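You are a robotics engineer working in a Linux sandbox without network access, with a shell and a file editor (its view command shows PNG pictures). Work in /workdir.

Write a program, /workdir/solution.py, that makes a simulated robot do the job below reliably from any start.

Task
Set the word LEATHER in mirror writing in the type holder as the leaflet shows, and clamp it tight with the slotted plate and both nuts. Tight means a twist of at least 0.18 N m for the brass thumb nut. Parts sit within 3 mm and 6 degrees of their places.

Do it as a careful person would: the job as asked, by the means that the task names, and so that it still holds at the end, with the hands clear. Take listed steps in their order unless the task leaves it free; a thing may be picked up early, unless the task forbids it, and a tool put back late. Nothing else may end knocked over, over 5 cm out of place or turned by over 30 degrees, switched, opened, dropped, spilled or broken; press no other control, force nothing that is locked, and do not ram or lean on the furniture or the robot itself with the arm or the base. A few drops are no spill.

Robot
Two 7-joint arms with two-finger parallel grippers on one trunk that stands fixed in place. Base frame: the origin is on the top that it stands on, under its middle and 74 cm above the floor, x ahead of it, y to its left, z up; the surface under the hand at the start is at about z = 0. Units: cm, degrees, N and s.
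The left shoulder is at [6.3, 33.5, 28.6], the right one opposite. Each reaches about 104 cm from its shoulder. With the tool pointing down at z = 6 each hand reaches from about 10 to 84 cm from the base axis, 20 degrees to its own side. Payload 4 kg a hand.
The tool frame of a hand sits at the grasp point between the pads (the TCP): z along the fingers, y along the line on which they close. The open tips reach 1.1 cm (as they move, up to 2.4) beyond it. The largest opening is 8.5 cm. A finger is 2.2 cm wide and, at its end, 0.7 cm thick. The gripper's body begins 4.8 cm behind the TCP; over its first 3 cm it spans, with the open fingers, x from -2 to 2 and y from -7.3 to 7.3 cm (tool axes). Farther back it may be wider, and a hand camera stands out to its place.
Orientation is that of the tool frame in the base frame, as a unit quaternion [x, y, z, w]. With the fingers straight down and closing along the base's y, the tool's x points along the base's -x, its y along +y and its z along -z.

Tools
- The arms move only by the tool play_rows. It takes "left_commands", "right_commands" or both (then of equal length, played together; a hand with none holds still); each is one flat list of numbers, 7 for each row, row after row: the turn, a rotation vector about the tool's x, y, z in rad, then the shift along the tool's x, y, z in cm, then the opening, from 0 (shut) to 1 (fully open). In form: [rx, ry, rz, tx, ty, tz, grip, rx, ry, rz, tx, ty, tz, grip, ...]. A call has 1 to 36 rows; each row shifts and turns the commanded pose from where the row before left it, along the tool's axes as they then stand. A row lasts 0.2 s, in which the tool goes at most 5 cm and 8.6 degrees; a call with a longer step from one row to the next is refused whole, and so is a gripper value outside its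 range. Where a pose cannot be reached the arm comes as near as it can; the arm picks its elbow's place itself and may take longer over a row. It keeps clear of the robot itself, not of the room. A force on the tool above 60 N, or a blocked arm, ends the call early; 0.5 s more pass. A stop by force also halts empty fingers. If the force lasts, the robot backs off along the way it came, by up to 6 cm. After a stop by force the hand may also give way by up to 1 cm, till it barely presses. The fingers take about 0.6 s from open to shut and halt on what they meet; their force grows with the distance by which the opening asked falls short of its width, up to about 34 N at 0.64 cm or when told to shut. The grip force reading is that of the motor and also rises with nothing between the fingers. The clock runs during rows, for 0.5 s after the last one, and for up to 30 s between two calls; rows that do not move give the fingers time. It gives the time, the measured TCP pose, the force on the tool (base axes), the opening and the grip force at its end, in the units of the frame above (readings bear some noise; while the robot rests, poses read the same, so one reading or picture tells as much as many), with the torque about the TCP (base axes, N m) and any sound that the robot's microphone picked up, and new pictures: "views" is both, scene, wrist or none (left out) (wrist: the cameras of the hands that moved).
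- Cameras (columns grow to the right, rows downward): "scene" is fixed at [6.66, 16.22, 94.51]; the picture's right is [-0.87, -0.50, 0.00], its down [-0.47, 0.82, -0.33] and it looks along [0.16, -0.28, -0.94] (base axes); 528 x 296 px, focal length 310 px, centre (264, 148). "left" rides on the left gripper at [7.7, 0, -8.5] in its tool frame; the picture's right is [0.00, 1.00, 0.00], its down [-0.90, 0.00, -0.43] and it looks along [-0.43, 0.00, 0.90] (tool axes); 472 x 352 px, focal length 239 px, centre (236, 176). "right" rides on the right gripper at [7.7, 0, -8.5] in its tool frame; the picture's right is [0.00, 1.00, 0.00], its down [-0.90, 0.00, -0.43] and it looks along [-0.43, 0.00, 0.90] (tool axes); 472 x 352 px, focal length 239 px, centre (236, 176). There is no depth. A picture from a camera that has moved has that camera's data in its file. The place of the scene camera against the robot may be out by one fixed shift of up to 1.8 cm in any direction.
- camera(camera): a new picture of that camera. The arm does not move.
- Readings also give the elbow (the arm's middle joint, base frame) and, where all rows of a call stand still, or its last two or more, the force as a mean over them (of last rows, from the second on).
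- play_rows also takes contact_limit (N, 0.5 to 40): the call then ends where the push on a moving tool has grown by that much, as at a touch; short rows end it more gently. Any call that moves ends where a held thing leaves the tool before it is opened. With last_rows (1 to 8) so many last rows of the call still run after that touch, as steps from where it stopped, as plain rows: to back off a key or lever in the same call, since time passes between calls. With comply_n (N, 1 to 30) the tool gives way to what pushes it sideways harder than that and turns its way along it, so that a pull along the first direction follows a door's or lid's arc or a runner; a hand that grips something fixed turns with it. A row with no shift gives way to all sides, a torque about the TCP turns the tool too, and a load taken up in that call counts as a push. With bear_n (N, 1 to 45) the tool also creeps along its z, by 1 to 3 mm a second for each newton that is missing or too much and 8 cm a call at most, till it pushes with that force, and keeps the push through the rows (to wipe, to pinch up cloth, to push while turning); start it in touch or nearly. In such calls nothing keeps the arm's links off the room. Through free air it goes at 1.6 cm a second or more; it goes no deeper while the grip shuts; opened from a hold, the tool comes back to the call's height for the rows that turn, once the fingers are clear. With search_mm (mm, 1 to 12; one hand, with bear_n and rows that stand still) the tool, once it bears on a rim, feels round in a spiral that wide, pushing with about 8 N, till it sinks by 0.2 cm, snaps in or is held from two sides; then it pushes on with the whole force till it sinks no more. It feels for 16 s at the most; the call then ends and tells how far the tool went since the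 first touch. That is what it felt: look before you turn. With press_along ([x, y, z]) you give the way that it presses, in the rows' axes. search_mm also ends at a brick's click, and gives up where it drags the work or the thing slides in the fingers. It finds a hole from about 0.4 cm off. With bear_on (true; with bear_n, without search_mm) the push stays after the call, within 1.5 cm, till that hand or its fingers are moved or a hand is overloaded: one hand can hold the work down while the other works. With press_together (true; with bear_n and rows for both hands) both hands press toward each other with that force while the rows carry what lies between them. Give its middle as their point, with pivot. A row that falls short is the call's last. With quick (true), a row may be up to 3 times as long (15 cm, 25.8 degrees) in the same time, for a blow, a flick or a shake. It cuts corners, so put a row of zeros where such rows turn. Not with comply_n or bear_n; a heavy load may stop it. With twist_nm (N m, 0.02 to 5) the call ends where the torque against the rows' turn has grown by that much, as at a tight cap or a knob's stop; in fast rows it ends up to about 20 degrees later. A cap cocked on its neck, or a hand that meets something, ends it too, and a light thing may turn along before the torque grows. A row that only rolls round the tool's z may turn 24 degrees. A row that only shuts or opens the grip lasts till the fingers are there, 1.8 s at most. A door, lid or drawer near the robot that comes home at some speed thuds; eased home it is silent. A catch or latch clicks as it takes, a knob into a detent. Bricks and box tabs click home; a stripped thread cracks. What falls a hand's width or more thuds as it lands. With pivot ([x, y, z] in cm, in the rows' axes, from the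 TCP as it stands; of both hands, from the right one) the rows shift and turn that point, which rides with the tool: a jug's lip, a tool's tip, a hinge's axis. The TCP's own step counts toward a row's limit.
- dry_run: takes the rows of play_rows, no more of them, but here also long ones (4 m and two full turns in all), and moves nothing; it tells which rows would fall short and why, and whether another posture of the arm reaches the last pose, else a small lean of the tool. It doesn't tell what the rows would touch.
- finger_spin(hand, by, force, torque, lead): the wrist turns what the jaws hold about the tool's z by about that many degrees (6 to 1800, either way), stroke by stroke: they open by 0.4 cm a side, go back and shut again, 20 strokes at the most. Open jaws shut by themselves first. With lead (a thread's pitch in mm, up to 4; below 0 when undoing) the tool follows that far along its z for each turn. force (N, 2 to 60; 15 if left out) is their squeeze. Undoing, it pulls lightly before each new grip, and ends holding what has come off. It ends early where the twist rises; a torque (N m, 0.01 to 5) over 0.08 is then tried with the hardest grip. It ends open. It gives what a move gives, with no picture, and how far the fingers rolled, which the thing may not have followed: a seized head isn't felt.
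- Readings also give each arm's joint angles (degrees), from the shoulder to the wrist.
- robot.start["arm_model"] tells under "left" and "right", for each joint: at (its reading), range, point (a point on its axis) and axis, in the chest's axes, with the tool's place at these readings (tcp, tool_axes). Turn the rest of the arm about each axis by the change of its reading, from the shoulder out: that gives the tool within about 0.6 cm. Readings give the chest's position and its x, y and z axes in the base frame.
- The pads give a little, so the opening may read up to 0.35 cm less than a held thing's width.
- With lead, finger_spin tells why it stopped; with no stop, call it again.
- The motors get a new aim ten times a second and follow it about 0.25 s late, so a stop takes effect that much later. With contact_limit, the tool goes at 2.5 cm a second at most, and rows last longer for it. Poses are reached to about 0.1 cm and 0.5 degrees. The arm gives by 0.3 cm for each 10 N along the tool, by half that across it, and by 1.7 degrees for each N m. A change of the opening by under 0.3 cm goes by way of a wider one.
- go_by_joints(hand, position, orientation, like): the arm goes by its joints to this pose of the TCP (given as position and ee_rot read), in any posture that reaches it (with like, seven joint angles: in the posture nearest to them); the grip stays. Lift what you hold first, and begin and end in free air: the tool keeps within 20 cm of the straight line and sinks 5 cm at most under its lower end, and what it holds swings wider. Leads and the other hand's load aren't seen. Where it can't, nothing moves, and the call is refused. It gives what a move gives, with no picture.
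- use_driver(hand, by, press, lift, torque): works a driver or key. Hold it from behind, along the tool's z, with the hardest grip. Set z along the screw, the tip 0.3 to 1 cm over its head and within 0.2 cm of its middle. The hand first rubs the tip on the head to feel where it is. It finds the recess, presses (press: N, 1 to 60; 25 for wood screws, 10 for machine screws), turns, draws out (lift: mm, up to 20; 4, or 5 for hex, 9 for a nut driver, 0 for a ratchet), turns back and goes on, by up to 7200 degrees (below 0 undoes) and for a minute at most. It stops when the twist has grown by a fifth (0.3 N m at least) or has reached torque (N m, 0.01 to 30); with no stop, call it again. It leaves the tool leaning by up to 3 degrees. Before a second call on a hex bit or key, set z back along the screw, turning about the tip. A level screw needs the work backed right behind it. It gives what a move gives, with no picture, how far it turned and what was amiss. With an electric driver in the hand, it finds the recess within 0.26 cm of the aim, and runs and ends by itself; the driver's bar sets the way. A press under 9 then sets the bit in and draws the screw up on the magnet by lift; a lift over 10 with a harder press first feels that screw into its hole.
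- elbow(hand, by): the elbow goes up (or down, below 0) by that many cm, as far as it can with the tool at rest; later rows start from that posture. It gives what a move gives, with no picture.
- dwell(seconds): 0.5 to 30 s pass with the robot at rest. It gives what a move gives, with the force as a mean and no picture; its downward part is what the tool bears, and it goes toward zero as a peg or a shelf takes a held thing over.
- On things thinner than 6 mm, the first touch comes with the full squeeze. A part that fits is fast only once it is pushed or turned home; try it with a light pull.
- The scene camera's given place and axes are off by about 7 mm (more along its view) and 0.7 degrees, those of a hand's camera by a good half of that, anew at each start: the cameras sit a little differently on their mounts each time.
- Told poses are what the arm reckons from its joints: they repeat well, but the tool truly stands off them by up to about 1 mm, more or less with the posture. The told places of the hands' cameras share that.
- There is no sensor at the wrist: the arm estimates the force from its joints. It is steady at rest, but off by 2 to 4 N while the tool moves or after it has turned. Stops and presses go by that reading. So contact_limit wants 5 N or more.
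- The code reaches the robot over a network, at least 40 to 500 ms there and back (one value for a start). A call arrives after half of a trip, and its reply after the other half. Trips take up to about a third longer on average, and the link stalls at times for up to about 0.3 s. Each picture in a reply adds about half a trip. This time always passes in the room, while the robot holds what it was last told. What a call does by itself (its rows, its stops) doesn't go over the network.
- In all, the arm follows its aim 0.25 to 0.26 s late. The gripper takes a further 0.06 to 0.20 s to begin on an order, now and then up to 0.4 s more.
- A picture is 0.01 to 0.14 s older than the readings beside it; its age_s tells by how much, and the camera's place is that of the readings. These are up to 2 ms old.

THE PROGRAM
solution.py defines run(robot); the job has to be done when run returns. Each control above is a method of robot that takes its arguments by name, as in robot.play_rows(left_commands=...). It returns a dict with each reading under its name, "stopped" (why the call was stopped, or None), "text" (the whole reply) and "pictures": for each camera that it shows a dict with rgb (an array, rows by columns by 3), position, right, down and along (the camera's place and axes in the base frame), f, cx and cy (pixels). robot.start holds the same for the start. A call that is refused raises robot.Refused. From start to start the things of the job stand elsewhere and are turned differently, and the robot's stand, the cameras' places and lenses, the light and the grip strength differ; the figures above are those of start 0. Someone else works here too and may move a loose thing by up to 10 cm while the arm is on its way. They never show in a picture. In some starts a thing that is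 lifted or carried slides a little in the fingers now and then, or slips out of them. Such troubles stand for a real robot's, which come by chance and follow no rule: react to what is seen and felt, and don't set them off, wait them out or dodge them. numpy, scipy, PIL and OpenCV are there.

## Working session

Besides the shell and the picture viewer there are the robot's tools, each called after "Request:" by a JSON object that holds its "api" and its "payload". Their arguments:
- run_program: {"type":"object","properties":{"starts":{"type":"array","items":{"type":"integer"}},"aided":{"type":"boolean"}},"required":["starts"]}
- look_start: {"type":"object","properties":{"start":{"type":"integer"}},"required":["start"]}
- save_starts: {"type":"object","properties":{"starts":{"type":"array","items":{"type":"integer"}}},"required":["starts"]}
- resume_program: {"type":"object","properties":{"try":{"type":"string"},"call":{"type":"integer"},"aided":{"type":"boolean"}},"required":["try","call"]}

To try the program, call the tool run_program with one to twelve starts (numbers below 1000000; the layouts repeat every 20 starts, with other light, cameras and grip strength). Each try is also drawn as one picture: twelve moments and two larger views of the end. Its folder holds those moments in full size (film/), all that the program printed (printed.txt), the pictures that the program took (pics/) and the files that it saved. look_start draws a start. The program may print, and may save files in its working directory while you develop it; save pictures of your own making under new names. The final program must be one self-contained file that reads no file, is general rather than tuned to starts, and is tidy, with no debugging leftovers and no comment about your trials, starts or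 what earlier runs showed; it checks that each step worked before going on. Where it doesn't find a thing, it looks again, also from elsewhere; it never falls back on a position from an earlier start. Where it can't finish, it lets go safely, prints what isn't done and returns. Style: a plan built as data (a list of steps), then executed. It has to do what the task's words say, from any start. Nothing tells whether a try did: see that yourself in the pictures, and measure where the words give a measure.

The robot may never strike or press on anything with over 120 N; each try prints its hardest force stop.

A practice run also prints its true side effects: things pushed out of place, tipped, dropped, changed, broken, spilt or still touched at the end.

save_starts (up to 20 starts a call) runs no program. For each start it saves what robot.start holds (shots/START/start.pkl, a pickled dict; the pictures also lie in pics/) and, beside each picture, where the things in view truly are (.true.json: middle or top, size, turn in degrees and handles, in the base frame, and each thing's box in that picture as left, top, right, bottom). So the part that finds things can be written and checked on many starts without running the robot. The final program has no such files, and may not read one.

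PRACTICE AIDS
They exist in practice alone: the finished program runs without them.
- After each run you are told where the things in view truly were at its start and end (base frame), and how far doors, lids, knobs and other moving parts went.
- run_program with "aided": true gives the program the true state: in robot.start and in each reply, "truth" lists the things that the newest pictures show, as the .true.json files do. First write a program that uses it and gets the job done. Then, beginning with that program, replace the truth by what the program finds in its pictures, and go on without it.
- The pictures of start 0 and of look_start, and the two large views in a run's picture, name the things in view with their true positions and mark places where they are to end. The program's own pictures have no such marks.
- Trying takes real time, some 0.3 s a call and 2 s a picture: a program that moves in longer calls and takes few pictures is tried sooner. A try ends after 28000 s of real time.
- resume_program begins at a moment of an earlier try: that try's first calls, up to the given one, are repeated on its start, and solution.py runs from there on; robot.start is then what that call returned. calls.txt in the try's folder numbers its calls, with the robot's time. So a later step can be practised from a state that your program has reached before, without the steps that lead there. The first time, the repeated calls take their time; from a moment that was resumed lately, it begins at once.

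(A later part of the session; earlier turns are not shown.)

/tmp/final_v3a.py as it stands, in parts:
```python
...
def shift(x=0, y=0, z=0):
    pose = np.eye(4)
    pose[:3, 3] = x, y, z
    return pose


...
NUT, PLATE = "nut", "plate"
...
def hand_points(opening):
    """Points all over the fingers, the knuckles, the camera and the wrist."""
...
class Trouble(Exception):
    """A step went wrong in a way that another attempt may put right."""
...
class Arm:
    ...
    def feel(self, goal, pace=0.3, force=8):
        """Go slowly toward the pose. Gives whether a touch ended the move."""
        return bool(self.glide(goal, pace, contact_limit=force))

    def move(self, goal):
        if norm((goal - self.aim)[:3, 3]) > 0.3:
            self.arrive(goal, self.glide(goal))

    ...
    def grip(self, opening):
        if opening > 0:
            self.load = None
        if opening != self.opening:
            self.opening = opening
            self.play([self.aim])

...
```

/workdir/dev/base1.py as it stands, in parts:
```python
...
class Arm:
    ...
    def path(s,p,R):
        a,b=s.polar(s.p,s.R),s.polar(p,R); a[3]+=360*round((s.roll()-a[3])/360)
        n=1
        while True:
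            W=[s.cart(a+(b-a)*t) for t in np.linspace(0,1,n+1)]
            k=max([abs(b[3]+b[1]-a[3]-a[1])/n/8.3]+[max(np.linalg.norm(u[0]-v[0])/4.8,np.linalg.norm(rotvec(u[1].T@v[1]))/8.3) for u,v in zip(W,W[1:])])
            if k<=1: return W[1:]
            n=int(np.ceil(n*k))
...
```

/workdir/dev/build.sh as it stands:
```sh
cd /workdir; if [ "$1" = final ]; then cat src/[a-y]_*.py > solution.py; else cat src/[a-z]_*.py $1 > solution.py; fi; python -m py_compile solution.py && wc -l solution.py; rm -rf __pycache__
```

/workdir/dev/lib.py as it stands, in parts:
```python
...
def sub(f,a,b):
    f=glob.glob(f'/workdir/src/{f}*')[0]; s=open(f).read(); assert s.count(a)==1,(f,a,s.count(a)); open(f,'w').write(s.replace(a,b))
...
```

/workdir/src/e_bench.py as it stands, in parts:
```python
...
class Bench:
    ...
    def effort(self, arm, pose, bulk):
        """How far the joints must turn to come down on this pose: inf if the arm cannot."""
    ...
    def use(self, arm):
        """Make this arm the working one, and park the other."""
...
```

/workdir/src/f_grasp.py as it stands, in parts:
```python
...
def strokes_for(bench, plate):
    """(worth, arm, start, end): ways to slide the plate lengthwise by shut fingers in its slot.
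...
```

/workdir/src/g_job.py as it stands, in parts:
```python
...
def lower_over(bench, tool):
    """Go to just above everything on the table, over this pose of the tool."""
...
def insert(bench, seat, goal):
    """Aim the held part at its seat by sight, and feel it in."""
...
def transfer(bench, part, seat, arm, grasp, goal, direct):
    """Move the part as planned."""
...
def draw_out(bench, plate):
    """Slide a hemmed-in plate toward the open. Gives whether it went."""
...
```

```bash
cd /workdir; cat src/e_bench.py
```

```text
# ------------------------------------------------------------------------------ the bench

# Tool places for looking over the table: x, y, z, the way the camera faces, and its tilt.
OVERVIEWS = [
    [(35, 10, 38, 270, 0), (36, 0, 38, 180, 0), (30, -10, 38, 90, 0), (28, -10, 38, 10, 15),
     (34, 12, 38, 0, 15)],
    [(36, 26, 34, 0, 0), (38, -16, 34, 0, 0), (30, 22, 34, 90, 0), (24, 0, 34, 180, 0),
     (30, -16, 34, 250, 0)],
]
# Tool places for measuring the holder: X, Y, Z in its frame, and the way the camera faces.
HOLDER_VIEWS = [(-4, 2, 18, 0), (0, -7, 24, 70), (-2, 0, 11, 90), (4, -2, 18, 180), (2, 0, 11, 270)]
# Where a thing lies beside the tool when it is looked at closely.
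NEAR_VIEWS = [(1.5, 5), (1.5, -5)]
PLATE_VIEWS = [(3, 6), (3, -6)]
CROSS_VIEWS = [(9, 0), (-4, 0)]
SIDE_VIEWS = [(2, -11), (7.5, 0), (2, 11), (-8, 0)]
SPARE_VIEWS = [(7, 6), (7, -6), (-5, 7), (-5, -7), (5, 14), (5, -14)]
FREE_HEIGHT = 5.2
LEVEL = (0.3, 0.3, 0.01, 0.01, 0.01)
AROUND = [(0, 0, 0)] + list(circle((0, 0, 0), 0.3, 6)[:, :3])


class Bench:
    """What is known of the things on the table, and how the arms get about among them."""

    def __init__(self, robot):
        self.robot = robot
        self.arm, self.idle = Arm(robot, "left"), Arm(robot, "right")
        self.holder = self.board = None
        self.leaflet, self.rest, self.loose, self.placed = [], [], [], {}
        self.overviews, self.last_views, self.taken_from = [], [], None
        self.barred, self.used_places = [], []
        self.word_in_doubt = False

    # ---- room to move

    def bounds(self):
        return [] if self.holder is None else [one.at(self.holder) for one in BOUNDS]

    def tall_things(self):
        columns = [COLUMN.at(shift(*arm.foot[:2])) for arm in (self.arm, self.idle)]
        return MAST + columns + self.bounds() + self.leaflet

    def placed_boxes(self, but=None):
        return [one.at(self.holder) for part in self.placed.values() if part.kind != but
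                for one in part.boxes()]

    def fixtures(self):
        holder = [one.at(self.holder) for one in HOLDER + STUDS + [RED_BAR]]
        return holder + self.rest + [self.board] * bool(self.board)

    def low_things(self, but=None):
        loose = [one for part in self.loose if part is not but for one in part.boxes()]
        return self.fixtures() + self.placed_boxes() + loose

    def things_near(self, part):
        return [one for one in self.low_things(part) + MAST if one.distance(part.middle) < 14]

    def spare_room(self, arm, joints, drift=0):
        """The room that the arm's links have to spare, if the elbow may drift so far."""
        other = self.idle if arm is self.arm else self.arm
        links, wall = arm.links(joints), self.bounds()[:1]
        return min(clearance(links, MAST + self.leaflet), clearance(links[:20], MAST) - 7,
                   clearance(links, wall) - 2, clearance(links[9], wall) - 6 - drift,
                   norm(links[:, None] - other.parked_links, axis=2).min() - 13)

    def posture(self, arm, pose, drift=2):
        return next((joints for joints in arm.postures(pose)
                     if self.spare_room(arm, joints, drift) > 0), None)

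    def effort(self, arm, pose, bulk):
        """How far the joints must turn to come down on this pose: inf if the arm cannot."""
        column = np.vstack([put(shift(z=z) @ pose, bulk) for z in (0, 3.5, 7)])
        barred = any(abs(pose - other)[:3, 3].max() < 1 and abs(pose - other)[:3, :3].max() < 0.15
                     for other in self.barred)
        if barred or clearance(column, self.tall_things()) < 0.4:
            return np.inf
        low, high = self.posture(arm, pose), self.posture(arm, shift(z=7) @ pose)
        return np.inf if low is None or high is None else abs(low - arm.joints).max()

    def way_clear(self, start, end):
        arm, bulk = self.arm, self.arm.bulk()
        way = np.linspace(start, end, int(abs(end - start).max() / 3) + 3)
        points = np.vstack([put(arm.chain(joints)[0], bulk) for joints in way[1:]])
        low = points[points[:, 2] < FREE_HEIGHT]
        if len(low) and (low[:, 2].min() < TYPE_HEIGHT + 0.4 or not arm.load
                         or clearance(low, self.low_things()) < 1.5):
            return False
        least = min(self.spare_room(arm, arm.joints) - 1, 0)
        return (clearance(points, self.tall_things()) > 0.25
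                and all(self.spare_room(arm, joints) > least for joints in way[:-1]))

    def hop(self, goal):
        """Swing the tool over this pose, as low as the way is clear. Gives whether it could."""
        arm = self.arm
        for height in [3.8, 5.5] * bool(arm.load) + [6.5, 9, 13, 20, 30, 40]:
            start, end = arm.raised(arm.aim, height), arm.raised(goal, height)
            first, last = arm.solve(start, arm.joints), self.posture(arm, end, 0)
            if first is None or last is None or not self.way_clear(first, last):
                continue
            arm.move(arm.raised(arm.aim, min(height, 13)))
            with suppress(self.robot.Refused):
                if start[2, 3] > arm.aim[2, 3] + 1:
                    arm.swing(start, first)
                arm.swing(end, last)
                return True
        return False

    def travel(self, goal):
        """Bring the tool over this pose, by way of the table's middle if need be."""
        hub = flat(34, 4 * self.arm.side, 36, 130 * self.arm.side) @ DOWN
        leave, come = (shift(*(hub - pose)[:3, 3] / 2) @ pose for pose in (self.arm.aim, goal))
        detours = (self.hop(via) and self.hop(goal) for via in (come, leave, hub, come))
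        self.barred.append(goal)
        if not self.hop(goal) and not any(detours):
            raise Trouble(f"the {self.arm.hand} arm has no clear way")
        self.barred.pop()

    def route(self, start, end):
        """The corners of a way between two points that keeps over bare table as far as it can."""
        stops = put(self.holder @ shift(y=5), grid(24, 16, 4).reshape(-1, 3))
        reach = norm((stops - self.arm.foot)[:, :2], axis=1)
        room = np.min([one.distance(stops + (0, 0, 10)) for one in self.tall_things()], axis=0)
        stops = np.vstack([start, end, stops[(room > 8) & (reach > 30) & (reach < 72)]]) * (1, 1, 0)
        ways = np.linspace(stops[:, None], stops, 12)
        length, risk = norm(ways[-1] - ways[0], axis=2), 1
        for harm, boxes in ((5, self.fixtures()), (5, [part.boxes()[0] for part in self.loose]),
                            (10, self.placed_boxes())):
            over = [one.distance(ways + (0, 0, 1.5)) < 3 for one in boxes + MAST[:1]]
            risk += harm * np.any(over, axis=0).mean(0)
        _, onward = dijkstra(6 + length * (risk + length / 80), indices=1, return_predecessors=True)
        corners = [onward[0]]
        while corners[-1] != 1:
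            corners.append(onward[corners[-1]])
        return stops[corners[:-1]]

    def carry(self, goal):
        """Bring the held part over this pose of the tool, going round other things."""
        arm = self.arm
        corners, last = self.route(arm.aim[:3, 3], goal[:3, 3]), self.posture(arm, goal)
        for index, corner in enumerate(corners if last is not None else []):
            tool = arm.chain(arm.joints + (last - arm.joints) / (len(corners) - index))[0]
            self.hop(shift(*corner - put(tool, arm.load.middle)) @ tool)
        self.travel(goal)

    def use(self, arm):
        """Make this arm the working one, and park the other."""
        if arm is not self.arm:
            self.travel(self.arm.park)
            self.arm, self.idle = arm, self.arm
        if arm.holder is None:
            self.calibrate()
        self.holder = arm.holder

    # ---- looking

    def can_look_from(self, pose):
        return self.effort(self.arm, pose, hand_points(WIDE_OPEN)) < np.inf

    def look_from(self, pose):
        self.travel(pose)
        self.arm.move(pose)
        self.arm.grip(WIDE_OPEN)
        return self.arm.look()

    def look_over(self, places):
        side = self.arm.side
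        poses = [flat(x, y * side, z, yaw * side) @ turn(y=-tilt) @ DOWN
                 for x, y, z, yaw, tilt in places]
        return [self.look_from(pose) for pose in poses if self.can_look_from(pose)]

    def look_at(self, point, offsets=NEAR_VIEWS, height=9.5):
        """At least two pictures of a point, with the hand turned as little as will do."""
        heights = point[2] + height, point[2] + height + 6
        for spare, z, arm in product(([], SPARE_VIEWS), heights, (self.arm, self.idle)):
            for yaw in sorted(range(-180, 180, 20), key=abs):
                above = flat(*point[:2], z, heading(arm.aim @ DOWN) + yaw) @ DOWN
                poses = [above @ shift(-x, -y) for x, y in offsets + spare]
                poses = [pose for pose in poses if pose[0, 3] > 2
                         and self.effort(arm, pose, hand_points(WIDE_OPEN)) < 250][:len(offsets)]
                if len(poses) >= max(2, len(offsets) - 1):
                    self.use(arm)
                    return [self.masked(self.look_from(pose)) for pose in poses]
        return []

    def masked(self, view):
        """The view without the brass that is printed on the leaflet or already in the holder."""
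        view.blank(view.brass, self.placed_boxes(PLATE) + self.leaflet, 0.25)
        return view

    def calibrate(self, views=()):
        """Measure the holder and the camera's mount together, from all round."""
        arm, views = self.arm, list(views)
        for x, y, z, yaw in HOLDER_VIEWS:
            poses = [self.holder @ flat(x * arm.side, y + out, z, 90 + yaw * arm.side) @ DOWN
                     for out in (0, 4, 8)]
            poses = [pose for pose in poses if self.can_look_from(pose)]
            views += [self.look_from(pose) for pose in poses[:1]]
        holder, share = fit_outline(views, holder_outline, self.holder, (1, 1, 0.03, 0.03, 0.03, 3),
                                    (20, 14, 10, 6, 4, 3, 2, 1.5, 1.5), 0.4)
        if share < 0.6:
            arm.camera.mount = np.eye(4)
            raise Trouble("the pictures of the holder do not agree")
        ring = put(holder, circle((0, 0, 0), 1, 60)[:, :3] * (15, 6, 0))
        hues = [view.at(view.hue, ring)[view.at(view.clear, ring) > 0.99] for view in views]
        arm.camera.table_hue = np.median(np.vstack(hues), axis=0)
        self.holder = arm.holder = flat(*holder[:2, 3], 0, heading(holder))
        return views

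    def sight_holder(self, views, hide=()):
        """The holder's pose as the arm reckons it in the posture of these pictures."""
        views = [view.without(self.placed_boxes() + list(hide)) for view in views]
        pose, share = fit_outline(views, holder_outline, self.holder,
                                  (0.05, 0.05, 0.02, 0.01, 0.01, 0.2), (4, 2.5, 2, 1.5))
        likely = share > 0.5 and apart(pose[:3, 3], self.holder[:3, 3]) < 0.35
        return pose if likely else self.holder

    # ---- knowing where things are

    def on_holder(self, point):
        return HOLDER[0].at(self.holder).distance(np.r_[point[:2], 0.5]) < 0

    def on_board(self, point):
        return bool(self.board) and self.board.distance(np.r_[point[:2], 0.5]) < 0

    def bareness(self, spots, size):
        """The share of bare table round each spot, as far as the overviews show it."""
        patches = spots[:, None] * (1, 1, 0) + grid(size, size, size / 2).reshape(-1, 3)
        shown = [view.at(view.bare_table, patches) for view in self.overviews]
        return np.max(shown, axis=0).mean(1)

    def floor_at(self, point):
        """About the height at which a part would stand at this point."""
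        if self.on_holder(point):
            return 3.0 if PLATE_SEAT in self.placed else 1.9
        return 0.7 * self.on_board(point)

    def read(self, view, point):
        """The standing type or flat nut that the view shows toward this point, or None."""
        def at(height):
            return view.eye + (point - view.eye) * (height - view.eye[2]) / (point[2] - view.eye[2])

        floor = self.floor_at(at(self.floor_at(point) + 1))
        x, y, _ = at(floor + 0.8)
        return (read_nut(view, np.r_[x, y, floor + NUT_HEIGHT], 1.2)
                or read_type(view, np.r_[x, y, floor + TYPE_HEIGHT], 1.4))

    def enter(self, part):
        """List a part, unless what stands there has been seen from nearer by."""
        within = {PLATE: np.inf, SPOT: 2}
        twins = [other for other in self.loose if (other.kind == PLATE) == (part.kind == PLATE)
                 and apart(other.middle, part.middle) < within.get(other.kind, 1.2)]
        if all(other.kind == SPOT or other.seen_from > part.seen_from for other in twins):
            self.loose = [other for other in self.loose if other not in twins] + [part]
            if part.kind == PLATE and abs(part.pose[2, 3] - 1.4) < 0.6 and lean(part.pose) < 2:
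                stand = flat(*part.middle[:2], 0, heading(part.pose))
                if not self.floor_at(part.middle):
                    self.rest = [one.at(stand) for one in PLATE_REST]

    def note(self, view):
        """List the brass in a picture that the parts known so far do not explain."""
        def known(limit):
            return [one for part in self.loose if part.kind not in (SPOT, PLATE)
                    and part.seen_from < limit * norm(view.eye - part.middle)
                    for one in part.boxes()]

        for point in brass_spots(view, known(1.2)):
            if norm(point - view.eye) < min(30, 1.35 * view.eye[2]) and view.shows(point, 1.3):
                part = self.read(view, point)
                if part:
                    self.enter(part)
        for point in brass_spots(view, known(np.inf)):
            listed = any(apart(point, part.middle) < (2.5 if part.kind == SPOT else 1.5)
                         for part in self.loose if part.kind != PLATE)
            if not listed and point[0] > -5 and apart(point, self.holder[:3, 3]) < 44:
                self.loose.append(Part(SPOT, flat(*point[:2], self.floor_at(point))))

    def take_stock(self, views):
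        self.overviews += views
        for view in sorted(views, key=lambda view: view.eye[2]):
            self.board = self.board or find_board(view, self.holder[:3, 3])
        for view in views:
            self.note(self.masked(view))
            if PLATE_SEAT not in self.placed and not any(part.kind == PLATE for part in self.loose):
                plate = find_plate(view, [one.at(self.holder) for one in HOLDER])
                if plate:
                    self.enter(plate)

    def settled(self, views, part):
        """The part measured from all views, with its slope kept, or None."""
        if part.kind == PLATE:
            views = [view.without(self.placed_boxes()) for view in views]
            pose = refit(views, part, (0.1, 0.1, 0.05, 0.01, 0.01, 1), [(0, 0, 0.05)])
        else:
            sight = (part.middle - views[0].eye) / (part.middle[2] - views[0].eye[2])
            tries = np.outer((-0.6, 0, 0.6, 1.2), sight)
            pose = refit(views, part, (0.5, 0.5, 0.5, 0.01, 0.01, 8), tries)
        return None if pose is None else Part(part.kind, levelled(pose), 0.0)

    def examine_plate(self, thing):
        views = self.look_at(thing.middle, PLATE_VIEWS, 16)
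        plate = views and PLATE_SEAT.near(thing, self.holder) and self.settled(views, thing)
        if not plate:
            views += self.look_at(thing.middle, CROSS_VIEWS, 16)
            steel = [one.at(self.holder) for one in HOLDER + STUDS] + self.tall_things()
            plate = views and find_sloping_plate(views, thing.middle, steel)
            self.neighbours(thing, views)
        return plate, views

    def neighbours(self, thing, views):
        """The boxes of the brass parts round a thing. Those that are gone count as unread again."""
        boxes = self.placed_boxes(PLATE)
        for part in self.loose:
            near = part is not thing and apart(part.middle, thing.middle) <= 6
            if not near or part.kind in (SPOT, STRANGER, PLATE):
                continue
            fits = [part.pose if part.rough else refit([view], part, (*LEVEL, 5), AROUND)
                    for view in views if view.shows(part.middle)]
            poses = [pose for pose in fits if pose is not None]
            if poses and len(poses) >= len(fits) / 2:
                part.pose = poses[0]
                boxes += part.boxes()
            else:
                part.kind, part.seen_from = SPOT, np.inf
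        return boxes

    def confirmed(self, part, view, views, others):
        """A reading from one view measured from all, unless it is one of the other parts."""
        if part and clearance(part.middle, others) > 0:
            also = [other for other in views if other is not view and other.shows(part.middle)]
            return self.settled([view] + also, part)
        return None

    def examine_brass(self, thing):
        point, views, sightings = thing.middle, [], []
        for offsets in (NEAR_VIEWS, SIDE_VIEWS):
            fresh = self.look_at(point, offsets)
            views += fresh
            part = fresh and thing.seen_from <= 1 and not thing.rough and self.settled(fresh, thing)
            if part and apart(part.middle, point) < 0.4 and self.floor_at(point):
                return part, views
            others = self.neighbours(thing, views)
            for view in fresh:
                spots = brass_spots(view, others, point[2])
                spot = min(spots + [point + (3, 0, 0)], key=lambda spot: apart(spot, point))
                seen = apart(spot, point) < 2.8
                sightings += [(view, spot)] * bool(seen)
                part = self.confirmed(self.read(view, spot if seen else point), view, fresh, others)
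                if part:
                    return part, views
            if not sightings:
                return None, views
        stranger = Part(STRANGER, flat(*sightings[0][1][:2], self.floor_at(point)))
        return len(sightings) > 2 and self.make_out(sightings, views, others) or stranger, views

    def make_out(self, sightings, views, others):
        """The part that is not where a standing one would be, from its brass in several views."""
        rays = [(spot - view.eye) / norm(spot - view.eye) for view, spot in sightings]
        centre, miss = meeting([view.eye for view, _ in sightings], rays)
        if miss > 2 or not -0.5 < centre[2] < 7:
            return None
        part = fit_fallen([view.without(others) for view, _ in sightings], centre,
                          [seat.kind for seat in SEATS if seat not in self.placed], self.fixtures())
        if not part or part.fallen:
            return part
        for view in views:
            reading = (read_nut(view, put(part.pose, (0, 0, NUT_HEIGHT)), 0.8)
                       or read_type(view, put(part.pose, (0, 0, TYPE_HEIGHT)), 0.8))
            reading = self.confirmed(reading, view, views[:2], others)
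            if reading:
                return reading
        return None if self.on_board(centre) and part.kind != NUT else part

    def examine(self, thing):
        """Look closely where a thing was, and list what is there now."""
        point = thing.middle
        part, views = (self.examine_plate if thing.kind == PLATE else self.examine_brass)(thing)
        self.loose = [other for other in self.loose if other is not thing
                      and (other.kind != SPOT or apart(other.middle, point) > 4)]
        self.last_views = views
        for other in self.loose:
            other.seen_from = max(other.seen_from, 1.0)
        if part:
            self.enter(part)
        for view in views:
            self.note(view)
        return part

    def urgency(self, part, kind):
        """From 0 up, how soon a part should be seen to when one of this kind is wanted, or None."""
        if (part.kind == PLATE and kind != PLATE) or part.kind == STRANGER:
            return None
        if self.on_holder(part.middle):
            x, _, z = put(inv(self.holder), part.middle)
            return 30 + x - 2 * z
        reasons = (part.kind == kind and not part.rough, part.rough and kind != PLATE,
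                   part.kind == SPOT and kind != PLATE, part.seen_from > 1 and kind in FONT)
        return next((100 * rank + apart(part.middle, self.arm.aim[:3, 3])
                     for rank, reason in enumerate(reasons, 1) if reason), None)

    def find(self, kind):
        """A freshly measured part: one astray on the holder, or one that may be of this kind."""
        for places in OVERVIEWS + [None]:
            for _ in range(15):
                ranks = [(self.urgency(part, kind), part) for part in self.loose]
                ranks = [rank for rank in ranks if rank[0] is not None]
                if not ranks:
                    break
                part = self.examine(min(ranks, key=itemgetter(0))[1])
                if part and self.urgency(part, kind) is not None:
                    return part
            if places:
                self.loose = [part for part in self.loose if part.kind not in (SPOT, STRANGER)]
                self.take_stock(self.look_over(places))
                if kind == PLATE:
                    self.enter(Part(PLATE, self.holder))
        self.use(self.idle)
        self.loose = [Part(SPOT, part.pose) for part in self.loose if part.kind != PLATE]
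        raise Trouble(f"no {kind} is to be seen")
```

```bash
cd /workdir; cat src/a_geometry.py src/b_shapes.py src/d_arm.py
```

```text
"""Set LEATHER in mirror writing in the type holder; clamp it with the plate and both nuts.

Units are cm and degrees. A pose is a 4 x 4 matrix. The holder's frame has X along the word
toward its first letter, Y away from the red bar and Z up; a type that is set has the same axes.
A doubt tells how far a pose may be out: three shifts, then three turns, in the pose's own axes.

The steps are listed in PLAN, near the end. Each is checked by sight or by feel before the next.
"""
from collections import Counter
from contextlib import suppress
from copy import copy
from dataclasses import dataclass
from functools import cached_property, lru_cache
from itertools import combinations, product
from operator import itemgetter

import cv2
import numpy as np
from numpy.linalg import inv, norm
from scipy.sparse.csgraph import dijkstra
from scipy.spatial.transform import Rotation


# ------------------------------------------------------------------------------- geometry

def turn(x=0, y=0, z=0):
    """The pose that is turned by this rotation vector."""
    pose = np.eye(4)
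    pose[:3, :3] = cv2.Rodrigues(np.radians([x, y, z]))[0]
    return pose


def shift(x=0, y=0, z=0):
    pose = np.eye(4)
    pose[:3, 3] = x, y, z
    return pose


def nudge(six):
    return shift(*six[:3]) @ turn(*six[3:6])


def flat(x, y, z=0, yaw=0):
    return shift(x, y, z) @ turn(z=yaw)


def angles(pose):
    return Rotation.from_matrix(pose[:3, :3]).as_rotvec(degrees=True)


def wrap(angle, period=360):
    return (angle + period / 2) % period - period / 2


def heading(pose):
    return np.degrees(np.arctan2(pose[1, 0], pose[0, 0]))


def lean(pose):
    return np.degrees(np.arccos(np.clip(pose[2, 2], -1, 1)))


def levelled(pose):
    """The pose without a slope or a height that is too small to tell from pictures."""
    if abs(pose[2, 0]) > 0.02 or lean(pose) > 5:
        return pose
    return flat(*pose[:2, 3], pose[2, 3] * (pose[2, 3] > 0.25), heading(pose))


def put(pose, points):
    """Points given in the pose's frame, in the frame that the pose is given in."""
    return np.asarray(points, float) @ pose[:3, :3].T + pose[:3, 3]


def apart(a, b):
    """The level distance between two points."""
    return norm(np.asarray(a)[:2] - np.asarray(b)[:2])


SIGNS = np.array(list(product((-1, 1), repeat=3)), float)


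@dataclass
class Box:
    pose: np.ndarray
    half: np.ndarray

    def at(self, pose):
        return Box(pose @ self.pose, self.half)

    def corners(self, margin=0.0):
        return put(self.pose, SIGNS * (self.half + margin))

    def distance(self, points):
        """Signed distance from the surface."""
        out = abs((points - self.pose[:3, 3]) @ self.pose[:3, :3]) - self.half
        return norm(np.maximum(out, 0), axis=-1) + np.minimum(out.max(-1), 0)

    def entry(self, eye, points, margin=0.0):
        """Where the rays from the eye enter the box: 1 at the points, inf where they miss."""
        back = inv(self.pose)
        start = put(back, eye)
        rays = put(back, points) - start + 1e-9
        a, b = (-self.half - margin - start) / rays, (self.half + margin - start) / rays
        near, far = np.minimum(a, b).max(-1), np.maximum(a, b).min(-1)
        return np.where((near < far) & (far > 0), near, np.inf)


def box(x, y, z):
    """A box from its span along each axis; a single number spans both sides of zero."""
    spans = np.array([s if np.ndim(s) else (-s, s) for s in (x, y, z)], float)
    return Box(shift(*spans.mean(1)), abs(spans[:, 1] - spans[:, 0]) / 2)


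def drum(radius, low, high):
    """An upright twelve-sided prism, as boxes."""
    return [box(radius, 0.27 * radius, (low, high)).at(turn(z=a)) for a in range(0, 180, 30)]


def surface(boxes, spacing):
    """Points all over the boxes."""
    points = []
    for one in boxes:
        counts = np.ceil(2 * one.half / spacing).astype(int) + 1
        lattice = np.array(list(product(*[np.linspace(-1, 1, n) for n in counts])))
        points.append(put(one.pose, lattice[abs(lattice).max(1) == 1] * one.half))
    return np.vstack(points)


def clearance(points, boxes):
    return min((one.distance(points).min() for one in boxes), default=np.inf)


def line(a, b, spacing=0.3):
    """Points along a straight edge, each followed by the edge's direction."""
    a, b = np.array(a, float), np.array(b, float)
    length = norm(b - a)
    count = int(np.clip(length / spacing, 2, 30))
    share = (np.arange(count) + 1) / (count + 1)
    return np.c_[a + share[:, None] * (b - a), np.tile((b - a) / length, (count, 1))]


def circle(centre, radius, count):
    a = np.arange(count) * 2 * np.pi / count
    return np.c_[centre + radius * np.c_[np.cos(a), np.sin(a), 0 * a], -np.sin(a), np.cos(a), 0 * a]


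def silhouette(boxes, eye, spacing=0.3):
    """Edge points on the outline that the boxes together show to the eye."""
    edges = []
    for one in boxes:
        local, corners = put(inv(one.pose), eye), one.corners()
        for i, j in combinations(range(8), 2):
            shared = SIGNS[i] == SIGNS[j]
            if shared.sum() == 2 and (local * SIGNS[i] > one.half)[shared].sum() == 1:
                edge = line(corners[i], corners[j], spacing)
                for other in boxes:
                    if other is not one:
                        edge = edge[np.isinf(other.entry(eye, edge[:, :3], 0.03))]
                edges.append(edge)
    return np.vstack(edges)


# --------------------------------------------------------------------------------- shapes

WORD = "LEATHER"
NUT, PLATE = "nut", "plate"
SPOT, STRANGER = "brass not yet read", "brass that cannot be read"

# For each letter: the width of its type, and its mirrored strokes on a square from -1 to 1.
FONT = {
    "L": (1.2, [[(1, 1), (1, -1), (-1, -1)]]),
    "E": (1.3, [[(-1, 1), (1, 1), (1, -1), (-1, -1)], [(1, 0), (-0.6, 0)]]),
    "A": (1.7, [[(-1, -1), (0, 1), (1, -1)], [(-0.6, -0.4), (0.6, -0.4)]]),
    "T": (1.4, [[(-1, 1), (1, 1)], [(0, 1), (0, -1)]]),
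    "H": (1.6, [[(-1, -1), (-1, 1)], [(1, -1), (1, 1)], [(-1, 0), (1, 0)]]),
    "R": (1.5, [[(1, -1), (1, 1), (-0.5, 1), (-1, 0.7), (-1, 0.35), (-0.5, 0.04), (1, 0.04)],
                [(0.1, 0.04), (-1, -1)]]),
    "M": (2.0, [[(-1, -1), (-1, 1), (0, -0.4), (1, 1), (1, -1)]]),
    "V": (1.8, [[(-1, 1), (0, -1), (1, 1)]]),
}
PERIOD = {**dict.fromkeys(FONT, 360), "H": 180, PLATE: 180, NUT: 15}
TYPE_HEIGHT, RELIEF = 2.8, 0.15
NUT_RADIUS, NUT_HEIGHT, NUT_BORE, NUT_BOSS = 1.245, 1.1, 0.315, 0.3
PLATE_HEIGHT, PLATE_BORE, SLOT = 0.5, 0.37, (5.2, 0.99)
PLATE_RAILS = [box(SLOT[0], (s, 2 * s), (0, PLATE_HEIGHT)) for s in (-1, 1)]

HOLDER_HEIGHT, POCKET_FLOOR, POCKET_END = 2.23, 1.6, 5.14
STUD_X, STUD_HEIGHT = 8.6, 3.8
HOLDER = [box(10.5, 2.4, (0, HOLDER_HEIGHT)), box(12.7, 1.2, (0, 0.4))]
RED_BAR = box(5, (-3.6, -2.4), (0, 1.5))
STUDS = [box(0.3, 0.3, (0, STUD_HEIGHT)).at(shift(x)) for x in (STUD_X, -STUD_X)]
BOARD = box(11.2, 5, (0, 1))
PLATE_REST = [box(7.5, 2.6, (0, 0.5))] + [box((5.5 * s, 7.5 * s), 2.7, (0, 1.8)) for s in (-1, 1)]
MAST = drum(4.8, 0, 8) + [box((-12, 7), 2.7, (9.5, 13)), box(1.8, 1.8, (0, 100))]
COLUMN = box(5, 5, (0, 34))
# Kept free, in the holder's frame: the side of the wall on the right, and the table's far left.
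BOUNDS = [box((45, 90), 90, (0, 150)), box((-90, -45), 90, (0, 30))]

WIDE_OPEN = 8.5
DOWN = turn(y=180)
CAMERA = shift(7.69, 0, -8.48) @ turn(z=90) @ turn(x=-25.5)


@lru_cache(None)
def solids(kind):
    """A part as boxes in its own frame, which lies in the middle of its underside."""
    if kind == PLATE:
        return [box(10, 2, (0, PLATE_HEIGHT))]
    if kind == NUT:
        return drum(NUT_RADIUS, NUT_BOSS, NUT_HEIGHT) + [box(0.6, 0.6, (0, NUT_BOSS))]
    if kind in (SPOT, STRANGER):
        return [box(1.4, 1.4, (0, TYPE_HEIGHT))]
    half = FONT[kind][0] / 2
    return [box(half, 0.9, (0.6, 2.7)), box(half, 1.2, (0, 0.6))]


@dataclass(eq=False)
class Part:
    """A loose thing. A rough one is known by its outline alone, so its letter is a guess."""
    kind: str
    pose: np.ndarray
    seen_from: float = np.inf
    rough: bool = False

    @property
    def middle(self):
        return put(self.pose, solids(self.kind)[0].pose[:3, 3])

    @property
    def fallen(self):
        return self.kind != PLATE and lean(self.pose) > 12

    def boxes(self):
        return [one.at(self.pose) for one in solids(self.kind)]

    def corners(self):
        return np.vstack([one.corners() for one in self.boxes()])

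    def clear_of(self, boxes, gap):
        return clearance(surface(self.boxes(), 0.5), boxes) > gap


def tips(opening):
    """How far the finger tips reach beyond the TCP."""
    return np.sqrt(5.68 ** 2 - (opening / 2 - 0.544) ** 2) - 3.2


def finger_boxes(opening):
    tip, inner = tips(opening), opening / 2
    layers = [(1.1, 0.75, 0, 3.8), (0.8, 1.35, 0.3, 3.8), (1.9, 1.45, 3.5, 7), (1.4, 3.3, 4.0, 7)]
    return [box(half, (side * inner, side * (inner + thick)), (tip - high, tip - low))
            for half, thick, low, high in layers for side in (-1, 1)]


@lru_cache(None)
def hand_points(opening):
    """Points all over the fingers, the knuckles, the camera and the wrist."""
    fingers = finger_boxes(opening)
    body = [box(2, 6.4 + opening / 9, (-9, -4.5)), box((3, 9.5), 2.2, (-12, -8))]
    wrist = [circle((0, 0, -z), 3.6 + z / 30, 12)[:, :3] for z in np.arange(7.5, 32, 2.5)]
    hand = [surface(fingers[:4], 0.6), surface(fingers[4:], 1.5), surface(body, 2.5)]
    return np.vstack(hand + wrist)


def holder_outline(eye):
    body, bar = silhouette(HOLDER, eye), silhouette([RED_BAR], eye)
    return np.vstack([body[RED_BAR.entry(eye, body[:, :3], 0.1) > 1],
                      bar[HOLDER[0].entry(eye, bar[:, :3], -0.02) > 1]])


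def plate_outline(eye):
    (x, y), z = SLOT, PLATE_HEIGHT
    edges = [silhouette(solids(PLATE), eye)]
    for s in (-1, 1):
        edges += [line((-x, s * y, z), (x, s * y, z)), line((s * x, -y, z), (s * x, y, z), 0.15),
                  circle((s * STUD_X, 0, z), PLATE_BORE, 16)]
    return np.vstack(edges)


def nut_outline(eye):
    near, far, mouth = NUT_HEIGHT, NUT_BOSS, NUT_HEIGHT
    if eye[2] <= 0:
        near, far, mouth = NUT_BOSS, NUT_HEIGHT, 0
    rim = circle((0, 0, near), NUT_RADIUS, 36)
    rim[rim[:, :2] @ eye[:2] > 1.5 * NUT_RADIUS ** 2, 2] = far
    return np.vstack([rim, circle((0, 0, mouth), NUT_BORE, 20)])


def grid(half_x, half_y, step):
    nx, ny = int(half_x / step), int(half_y / step)
    x, y = np.meshgrid(np.arange(-nx, nx + 1) * step, np.arange(-ny, ny + 1) * step)
    return np.dstack([x, y, 0 * x])


def ink(kind, points, blur):
    """From 0 to 1: how bright the top of a type or nut is at these points."""
    if kind == NUT:
        return 0.5 + 0.5 * np.tanh((norm(points, axis=-1) - NUT_BORE) / blur)
    width, strokes = FONT[kind]
    inside = []
    for stroke in strokes:
        knots = np.array(stroke) * (width / 2 - 0.243, 0.624)
        for a, b in zip(knots, knots[1:]):
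            way, off = (b - a) / norm(b - a), points[..., :2] - (a + b) / 2
            inside.append(np.minimum(norm(b - a) / 2 + 0.125 - abs(off @ way),
                                     0.133 - abs(off @ (way[1], -way[0]))))
    return 0.5 + 0.5 * np.tanh(np.max(inside, axis=0) / blur)


# ----------------------------------------------------------------------------------- arms

class Trouble(Exception):
    """A step went wrong in a way that another attempt may put right."""


class Slip(Trouble):
    """A held part moved in the fingers or fell out of them."""


class Arm:
    """One arm: its kinematics, its moves, its camera and what it holds."""

    def __init__(self, robot, hand):
        model, chest = robot.start["arm_model"][hand], np.array(robot.start["chest position"])
        self.robot, self.hand, self.reply = robot, hand, robot.start
        self.points, self.axes = model["point"] + chest, np.array(model["axis"])
        self.rest, self.limits = np.array(model["at"]), np.array(model["range"])
        self.tool = nudge(np.r_[model["tcp"] + chest, angles(np.transpose(model["tool_axes"]))])
        self.foot, self.side = self.points[0], np.sign(self.points[0][1])
        self.park = flat(52, 30 * self.side, 60, 180 - 4 * self.side) @ turn(y=45) @ DOWN
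        self.parked = next(self.postures(self.park))
        self.parked_links = self.links(self.parked)
        self.aim, self.opening, self.load = self.measured(), WIDE_OPEN, None
        self.camera, self.holder = Camera(robot.start["pictures"][hand], self.aim), None
        self.lost = None

    def reading(self, name):
        return np.array(self.reply[f"{self.hand}_{name}"], float)

    def measured(self):
        rotation = Rotation.from_quat(self.reading("ee_rot")).as_rotvec(degrees=True)
        return nudge(np.r_[self.reading("position"), rotation])

    @property
    def joints(self):
        return self.reading("joint angles")

    @property
    def width(self):
        return round(float(self.reading("grip_width")), 1)

    def bulk(self):
        """Points all over the hand and what it holds, in the tool's frame."""
        held = [surface(self.load.boxes(), 1.5)] if self.load else []
        return np.vstack([hand_points(self.width)] + held)

    def raised(self, pose, height):
        """The tool's pose, lifted if need be till nothing of its bulk is under this height."""
        return shift(z=max(height - put(pose, self.bulk())[:, 2].min(), 0)) @ pose

    def chain(self, joints):
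        """The tool's pose, and a point and the axis of each joint."""
        pose, points, axes = np.eye(4), [], []
        for point, axis, angle in zip(self.points, self.axes, joints - self.rest):
            points.append(put(pose, point))
            axes.append(pose[:3, :3] @ axis)
            hinge = turn(*axis * angle)
            hinge[:3, 3] = point - hinge[:3, :3] @ point
            pose = pose @ hinge
        return pose @ self.tool, np.array(points), np.array(axes)

    def links(self, joints):
        """Points along the middle of the arm, from the shoulder to the fingers."""
        tool, points, _ = self.chain(joints)
        ends = [points[1], points[3], points[5], tool[:3, 3]]
        return np.vstack([np.linspace(a, b, 10) for a, b in zip(ends, ends[1:])])

    def solve(self, pose, joints):
        """Joint angles for the pose, found from these with the third one kept, or None."""
        joints, free = np.array(joints, float), [0, 1, 3, 4, 5, 6]
        for _ in range(25):
            tool, points, axes = self.chain(joints)
            miss = np.r_[pose[:3, 3] - tool[:3, 3], angles(pose @ inv(tool)) / 2]
            if norm(miss) < 0.05:
                return wrap(joints)
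            slopes = np.c_[np.radians(np.cross(axes, tool[:3, 3] - points)), axes / 2][free]
            step = np.linalg.solve(slopes @ slopes.T + np.eye(6) / 1e4, slopes @ miss)
            joints[free] += step * min(1, 30 / abs(step).max())
        return None

    def postures(self, pose):
        """Joint angles that reach the pose with ease: elbow up, then swung away from the mast."""
        x, y, _ = put(pose, (0, 0, -31)) - self.foot
        bearing, sense = np.degrees(np.arctan2(y, x)), self.axes[0][2]
        roll = wrap(heading(pose) - bearing)
        joints = np.array([sense * bearing, 20, 0, 100, 0, 60, sense * roll])
        for swing in (0, -25, -50):
            joints = self.solve(pose, np.r_[joints[:2], swing, joints[3:]])
            if joints is None:
                return
            spare = np.minimum(joints - self.limits[:, 0], self.limits[:, 1] - joints)
            if spare.min() > 9 and joints[3] > 25 and abs(joints[5]) > 10:
                yield joints

    def call(self, name, **arguments):
        """Work a control. Gives why it stopped, if it did."""
        before = self.reading("position")
        self.reply = getattr(self.robot, name)(**arguments)
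        stopped = self.reply["stopped"] or ""
        if stopped or name != "play_rows" or "bear_n" in arguments:
            self.aim = self.measured()
        if self.load and ("left the tool" in stopped or self.width < 0.6):
            x, y, _ = (before + self.reading("position")) / 2
            self.lost, self.load = Part(self.load.kind, flat(x, y)), None
            raise Slip(f"the {self.lost.kind} slipped out of the fingers")
        return stopped

    def play(self, poses, **options):
        for first in range(0, len(poses), 36):
            rows = []
            for pose in poses[first:first + 36]:
                step, self.aim = inv(self.aim) @ pose, pose
                rows.append(np.r_[np.radians(angles(step)), step[:3, 3], self.opening / WIDE_OPEN])
            commands = {f"{self.hand}_commands": np.hstack(rows).tolist()}
            stopped = self.call("play_rows", **commands, **options)
            if stopped:
                return stopped
        return ""

    def glide(self, goal, pace=1.5, **options):
        """Go straight to a pose that is turned little. A short last row lands it closely."""
        way = inv(self.aim) @ goal
        way = np.r_[way[:3, 3], angles(way)]
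        length = max(norm(way[:3]), norm(way[3:]) / 5, 0.01)
        shares = np.linspace(0, 1, int(length / pace) + 2)[1:]
        if min(length, pace) > 0.6:
            shares = np.r_[shares * (1 - 0.3 / length), 1]
        return self.play([self.aim @ nudge(way * share) for share in shares], **options)

    def feel(self, goal, pace=0.3, force=8):
        """Go slowly toward the pose. Gives whether a touch ended the move."""
        return bool(self.glide(goal, pace, contact_limit=force))

    def move(self, goal):
        if norm((goal - self.aim)[:3, 3]) > 0.3:
            self.arrive(goal, self.glide(goal))

    def rise(self, by):
        self.move(shift(z=by) @ self.aim)

    def swing(self, goal, joints):
        stopped = self.call("go_by_joints", hand=self.hand, position=goal[:3, 3].tolist(),
                            orientation=Rotation.from_matrix(goal[:3, :3]).as_quat().tolist(),
                            like=joints.tolist())
        self.arrive(goal, stopped)

    def arrive(self, goal, stopped):
        self.aim = self.measured()
        if stopped or norm(self.aim[:3, 3] - goal[:3, 3]) > 0.8:
            raise Trouble(f"the {self.hand} arm did not arrive: {stopped or 'it fell short'}")
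        self.aim = goal

    def grip(self, opening):
        if opening > 0:
            self.load = None
        if opening != self.opening:
            self.opening = opening
            self.play([self.aim])

    def spin(self, by, torque):
        """Screw a nut down. Gives whether it took the torque."""
        self.load = None
        stopped = self.call("finger_spin", hand=self.hand, by=by, force=15, torque=torque, lead=1)
        self.opening = self.width
        self.grip(max(self.width, 3.6))
        return "rose to the torque" in stopped

    def look(self):
        self.play([self.aim], views="wrist")
        pictures = self.reply["pictures"] or self.robot.camera(camera=self.hand)["pictures"]
        view = View(pictures[self.hand], self.camera, self.width)
        self.aim = view.tool
        return view
```

```bash
cd /workdir/dev; cat > /tmp/edit.py <<'EOF'
import sys; sys.path.insert(0,'/workdir/dev')
from lib import sub
sub('g_', '''    """Slide a hemmed-in plate toward the open. Gives whether it went."""
    strokes = list(strokes_for(bench, plate))
    if not strokes:
        return False
    _, arm, start, end = max(strokes, key=itemgetter(0))
    bench.use(arm)
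    arm.grip(0)
    lower_over(bench, start)
    arm.feel(start, force=6)
''', '''    """Slide a hemmed-in plate toward the open. The same stroke is not made twice running."""
    bench.use(arm)
    arm.grip(0)
    lower_over(bench, start)
    bench.barred.append(start)
    arm.feel(start, force=6)
''')
sub('g_', 'def draw_out(bench, plate):', 'def draw_out(bench, plate, arm, start, end):')
sub('g_', '''    arm.move(shift(*-0.02 * slid, 3.5) @ arm.aim)
    if norm(slid) < 1:
        bench.barred.append(start)
    return norm(slid) >= 1
''', '''    arm.move(shift(*-0.02 * slid, 3.5) @ arm.aim)
''')
sub('g_', '''    if move:
        transfer(bench, part, seat, *move)
        return
    bench.barred.clear()
    if part.kind != PLATE or not draw_out(bench, part):
        raise Trouble(f"there is no way to take hold of the {part.kind}")
''', '''    strokes = list(strokes_for(bench, part)) if part.kind == PLATE and not move else []
    if move:
        transfer(bench, part, seat, *move)
    elif strokes:
        draw_out(bench, part, *max(strokes, key=itemgetter(0))[1:])
    else:
        bench.barred.clear()
        raise Trouble(f"there is no way to take hold of the {part.kind}")
''')
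EOF
python /tmp/edit.py; cd ..; awk 'length>100' src/[a-y]*.py; grep -n "draw_out\|strokes_for" -r src dev/*.py; sh dev/build.sh; cat dev/hem.py; cat dev/resume.py; cat src/z_log.py
```

```text
src/g_job.py:163:def draw_out(bench, plate, arm, start, end):
src/g_job.py:186:    strokes = list(strokes_for(bench, part)) if part.kind == PLATE and not move else []
src/g_job.py:190:        draw_out(bench, part, *max(strokes, key=itemgetter(0))[1:])
src/f_grasp.py:231:def strokes_for(bench, plate):
dev/hem.py:16:            if not lib.plan_move(b,q,PLATE_SEAT): bad+=1; print(st,lib._fmt(inv(f.H)@q.pose),[s[0] for s in strokes_for(b,q)])
2046 solution.py
"""How often is there no plan for a dropped part?"""
from fake import *
def bench_for(st,upto):
    f=Fake(st); lib._LOG.update(file=f'/tmp/hem{st}.txt',calls=[]); b=Bench(f); lib._LOG['bench']=b
    for step in PLAN[:upto]: lib.carry_out(b,*step)
    return f,b
if __name__=='__main__':
  mode=sys.argv[2]
  for st in eval(sys.argv[1]):
    if mode=='plate':
        f,b=bench_for(st,10); p=[p for p in f.parts if p.kind=='plate'][0]; was=p.pose; bad=0; N=60
        for i in range(N):
            u=f.rng.uniform(.2,1); d=f.rng.choice([-90,90])
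            f.rest_plate(p,(u*f.H+(1-u)*was)[:2,3]+f.rng.uniform(-4.5,4.5,2),heading(was)+u*(d-heading(was))+f.rng.normal(0,5))
            q=Part('plate',levelled(p.pose),0.); b.loose=[o for o in b.loose if o.kind!='plate']+[q]
            if not lib.plan_move(b,q,PLATE_SEAT): bad+=1; print(st,lib._fmt(inv(f.H)@q.pose),[s[0] for s in strokes_for(b,q)])
        print('==',st,bad,'of',N,flush=True)
    else:
        f,b=bench_for(st,6); bad=0; N=40
        for i in range(N):
            kind='nut' if i%4==0 else 'HER'[i%3]; att=[turn(),turn(y=90)][i//4%2] if kind=='nut' else [turn(y=90),turn(x=98),turn(y=-90),turn()][f.rng.integers(4)]
            things=f.fixed()+[x for o in f.parts for x in o.boxes()]
            while True:
                q=Part(kind,turn(z=f.rng.uniform(0,360))@att,0.,lean(att)>1); q.pose=shift(*f.H[:2,3]+f.rng.uniform(-20,20,2),-q.corners()[:,2].min())@q.pose
                if clearance(q.middle,things)<2.2 and 0<clearance(surface(q.boxes(),.5),things)<.3: break
            b.loose.append(q); t=time.time(); m=lib.plan_move(b,q,[s for s in SEATS if s.kind==kind][-1]); b.loose.remove(q)
            if not m or m[1].width_doubt>1: bad+=not m; print(st,kind,lib._fmt(inv(f.H)@q.pose),'blunt' if m else 'NONE',round(time.time()-t,1))
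        print('==',st,bad,'of',N,flush=True)
"""resume.py START N_PLACED FIRST_STEP LAST_STEP: dev build that picks the job up midway."""
import sys,pickle,base64,subprocess
st,n,a,b=map(int,sys.argv[1:5]); S=pickle.load(open(f'/workdir/shots/{st}/start.pkl','rb')); S.pop('truth',None)
for p in S['pictures'].values(): p.pop('rgb')
open('/tmp/hook.py','w').write(f'''
import base64
_S = pickle.loads(base64.b64decode({base64.b64encode(pickle.dumps(S))!r}))
_init = Bench.__init__
def _new(b, robot):
    now, robot.start = robot.start, _S
    _init(b, robot)
    for arm in (b.arm, b.idle): arm.reply = now; arm.aim = arm.measured(); arm.opening = max(arm.width, .5)
    if b.arm.aim[2, 3] > b.idle.aim[2, 3]: b.arm, b.idle = b.idle, b.arm
Bench.__init__ = _new
_wrap(Bench, 'calibrate', lambda r, b, *a: b.placed or b.placed.update({{s: Part(s.kind, s.pose()) for s in SEATS[:{n}]}}))
find_holder = lambda view: flat({sys.argv[5]}, 0, -90)
PLAN[:] = PLAN[1:2] + PLAN[{a}:{b}]
''')
subprocess.run('sh /workdir/dev/build.sh /tmp/hook.py',shell=True)


# ---- development wrapper
import pickle, time, traceback
np.set_printoptions(precision=2, suppress=True, linewidth=220)
_LOG = {'file': 'log.txt', 'calls': [], 'robot': None, 'depth': 0}
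def _log(*a):
    with open(_LOG['file'], 'a') as f: f.write(f"{len(_LOG['calls']):3d} " + ' ' * _LOG['depth'] + ' '.join(map(_fmt, a)) + '\n')
def _fmt(x):
    if isinstance(x, np.ndarray) and x.shape == (4, 4):
        t = lean(x @ DOWN) if x[2, 2] < -.3 else lean(x)
        return f"<{x[0,3]:.2f} {x[1,3]:.2f} {x[2,3]:.2f} y{heading(x):.1f}" + (f" t{t:.1f}" if t > .05 else '') + ('v>' if x[2, 2] < -.3 else '>')
    if isinstance(x, Part): return {SPOT: '?', STRANGER: '!'}.get(x.kind, x.kind) + _fmt(x.pose)
    if isinstance(x, list) and len(x) > 2 and isinstance(x[0], Box): return ''
    if isinstance(x, Box): return 'Box' + _fmt(x.pose) + str(x.half)
    if isinstance(x, Grasp): return f"Grasp({_fmt(x.tool)} w{x.width} o{x.opening:.1f} c{x.cost:.2f})"
    if isinstance(x, Arm): return x.hand
    if isinstance(x, View): return f"V{getattr(x, 'n', '')}"
    if isinstance(x, Seat): return f"Seat({x.kind} {x.x:.2f})"
    if isinstance(x, Bench): return ''
    if isinstance(x, (list, tuple)): return '[' + ' '.join(map(_fmt, x)) + ']'
    if isinstance(x, np.ndarray): return str(x.round(1).tolist())
    if isinstance(x, float): return f"{x:.2f}"
    return str(x)
def _traced(f, name, entry=False):
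    def g(*a, **k):
        if entry: _log('>', name, *a)
        _LOG['depth'] += 1; t = time.process_time()
        try: r = f(*a, **k)
        except Trouble as e:
            if not hasattr(e, 'told'): e.told = 1; _log('TROUBLE', name, e, f'({time.process_time() - t:.1f}s)')
            raise
        finally: _LOG['depth'] -= 1
        if not entry: _log(name, *a, '->', r, f"({time.process_time() - t:.1f}s)")
        return r
    return g
for _n in 'find_holder find_leaflet find_board fit_fallen find_sloping_plate plan_move in_seat'.split(): globals()[_n] = _traced(globals()[_n], _n)
for _n in 'pick insert set_down'.split(): globals()[_n] = _traced(globals()[_n], _n, True)
for _n in 'examine settled route'.split(): setattr(Bench, _n, _traced(getattr(Bench, _n), _n))
def _wrap(owner, name, after):
    f = owner[name] if isinstance(owner, dict) else getattr(owner, name)
    def g(*a, **k):
        r = f(*a, **k); after(r, *a); return r
    owner.__setitem__(name, g) if isinstance(owner, dict) else setattr(owner, name, g)
_wrap(Bench, 'take_stock', lambda r, b, *a: _log('stock', b.loose))
_wrap(Bench, 'calibrate', lambda r, b, *a: _log('calibrated', b.arm, b.holder, b.arm.camera.mount[:3, 3], angles(b.arm.camera.mount)))
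_wrap(Bench, 'sight_holder', lambda r, b, v, *a: _log('holder', v, r))
_wrap(Arm, 'look', lambda r, a: setattr(r, 'n', len(_LOG['calls']) - 1))
_wrap(globals(), 'sight_load', lambda r, a, v, *d: _log('load', v, a.load, 'at', v.tool @ a.load.pose, 'moved', r))
_carry_out = carry_out
def carry_out(bench, name, *a):
    _LOG['bench'] = bench; _log('STEP', name, 't', bench.arm.reply['time'])
    return _carry_out(bench, name, *a)
class _Spy:
    def __init__(s, robot): s.robot, s.start, s.Refused = robot, robot.start, robot.Refused
    def __getattr__(s, name):
        def call(**k):
            if len(_LOG['calls']) > _LOG.get('limit', 1000): raise SystemError('call limit')
            try: r = getattr(s.robot, name)(**k)
            except s.robot.Refused as e:
                _log('REFUSED', name, *[np.array(b) for b in k.values() if isinstance(b, list)], str(e)[:60]); _LOG['calls'].append((name, k, str(e))); raise
            h = k.get('hand') or ('left' if 'left_commands' in k else 'right')
            if r.get('stopped') or name == 'finger_spin' or 'bear_n' in k:
                _log(name, {a: b for a, b in k.items() if 'commands' not in a and a not in ('position', 'orientation', 'like')}, np.array(r[h + '_position']), np.array(r[h + '_force']), r[h + '_grip_width'],
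                     [l[:70] for l in r['text'].split('\n') if not l.startswith(('left_', 'right_', 'time', 'chest')) and 'allow a turn' not in l and 'head pan' not in l])
            if r.get('truth') and r.get('pictures') and h + '_position' in r:
                near = [f"{t['name'].replace('letter ', '')[:5]}{t['centre']}{t['yaw']}/{t['tilt']}" for t in r['truth'] if apart(t['centre'], r[h + '_position']) < 2]
                if near: _log('   truth', *near)
            _LOG['calls'].append((name, k, r))
            return r
        return call
_run = run
_print = print
def print(*a, **k):
    _print(*a, **k)
    if a and str(a[0]).startswith(('Trying', 'Not done')): _log('PRINT', *a)
def run(robot):
    try: _run(_Spy(robot))
    except Exception: _log(traceback.format_exc()); raise
    finally:
        b = _LOG.get('bench'); _log('END t', b.arm.reply['time'], 'cpu', time.process_time())
        if _LOG['file'] == 'log.txt':
            pickle.dump((robot.start, _LOG['calls'], {a.hand: (a.camera.mount, a.camera.table_hue, a.holder) for a in (b.arm, b.idle)}), open('calls.pkl', 'wb'))
```

```bash
cd /workdir/dev; cat > /tmp/edit.py <<'EOF'
import sys; sys.path.insert(0,'/workdir/dev')
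from lib import sub
sub('f_', '''        if all(bench.effort(arm, tool, hand_points(0)) < np.inf for tool in (start, end)):
''', '''        efforts = [bench.effort(arm, tool, hand_points(0)) for tool in (start, end)]
        if length > 1 and max(efforts) < np.inf:
''')
EOF
python /tmp/edit.py; cd ..; sh dev/build.sh; cd dev; (timeout 550 python fake.py "[0,1]" "[('drop','plate')]" > /tmp/fa.txt 2>&1 &  timeout 550 python fake.py "[15,3]" "[('drop','plate')]" > /tmp/fb.txt 2>&1; wait); cut -c1-220 /tmp/fa.txt /tmp/fb.txt | uniq -c | tail -80
```

```text
2047 solution.py
      1 == 0
      1 Trying to lay on the slotted plate: the plate slipped out of the fingers
      1 LEATHER is set and clamped.
      1 sim 1124 real 55 calls 485 pics 128 grabs 12 hits 4
      1 == 1
      1 Trying to lay on the slotted plate: the plate slipped out of the fingers
      5 Trying to lay on the slotted plate: there is no way to take hold of the plate
      1 Not done: lay on the slotted plate; start the right nut; start the left nut; tighten the left nut; tighten the right nut; try the left nut again; see that both nuts are down; proofread the clamped word
      1 sim 1184 real 176 calls 655 pics 187 grabs 9 hits 29
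      1 == 15
      1 Trying to lay on the slotted plate: the plate slipped out of the fingers
      5 Trying to lay on the slotted plate: there is no way to take hold of the plate
      1 Not done: lay on the slotted plate; start the right nut; start the left nut; tighten the left nut; tighten the right nut; try the left nut again; see that both nuts are down; proofread the clamped word
      1 sim 1020 real 155 calls 519 pics 168 grabs 8 hits 10
      1 == 3
      1 Trying to lay on the slotted plate: the plate slipped out of the fingers
      1 LEATHER is set and clamped.
      1 sim 998 real 42 calls 451 pics 118 grabs 13 hits 1
```

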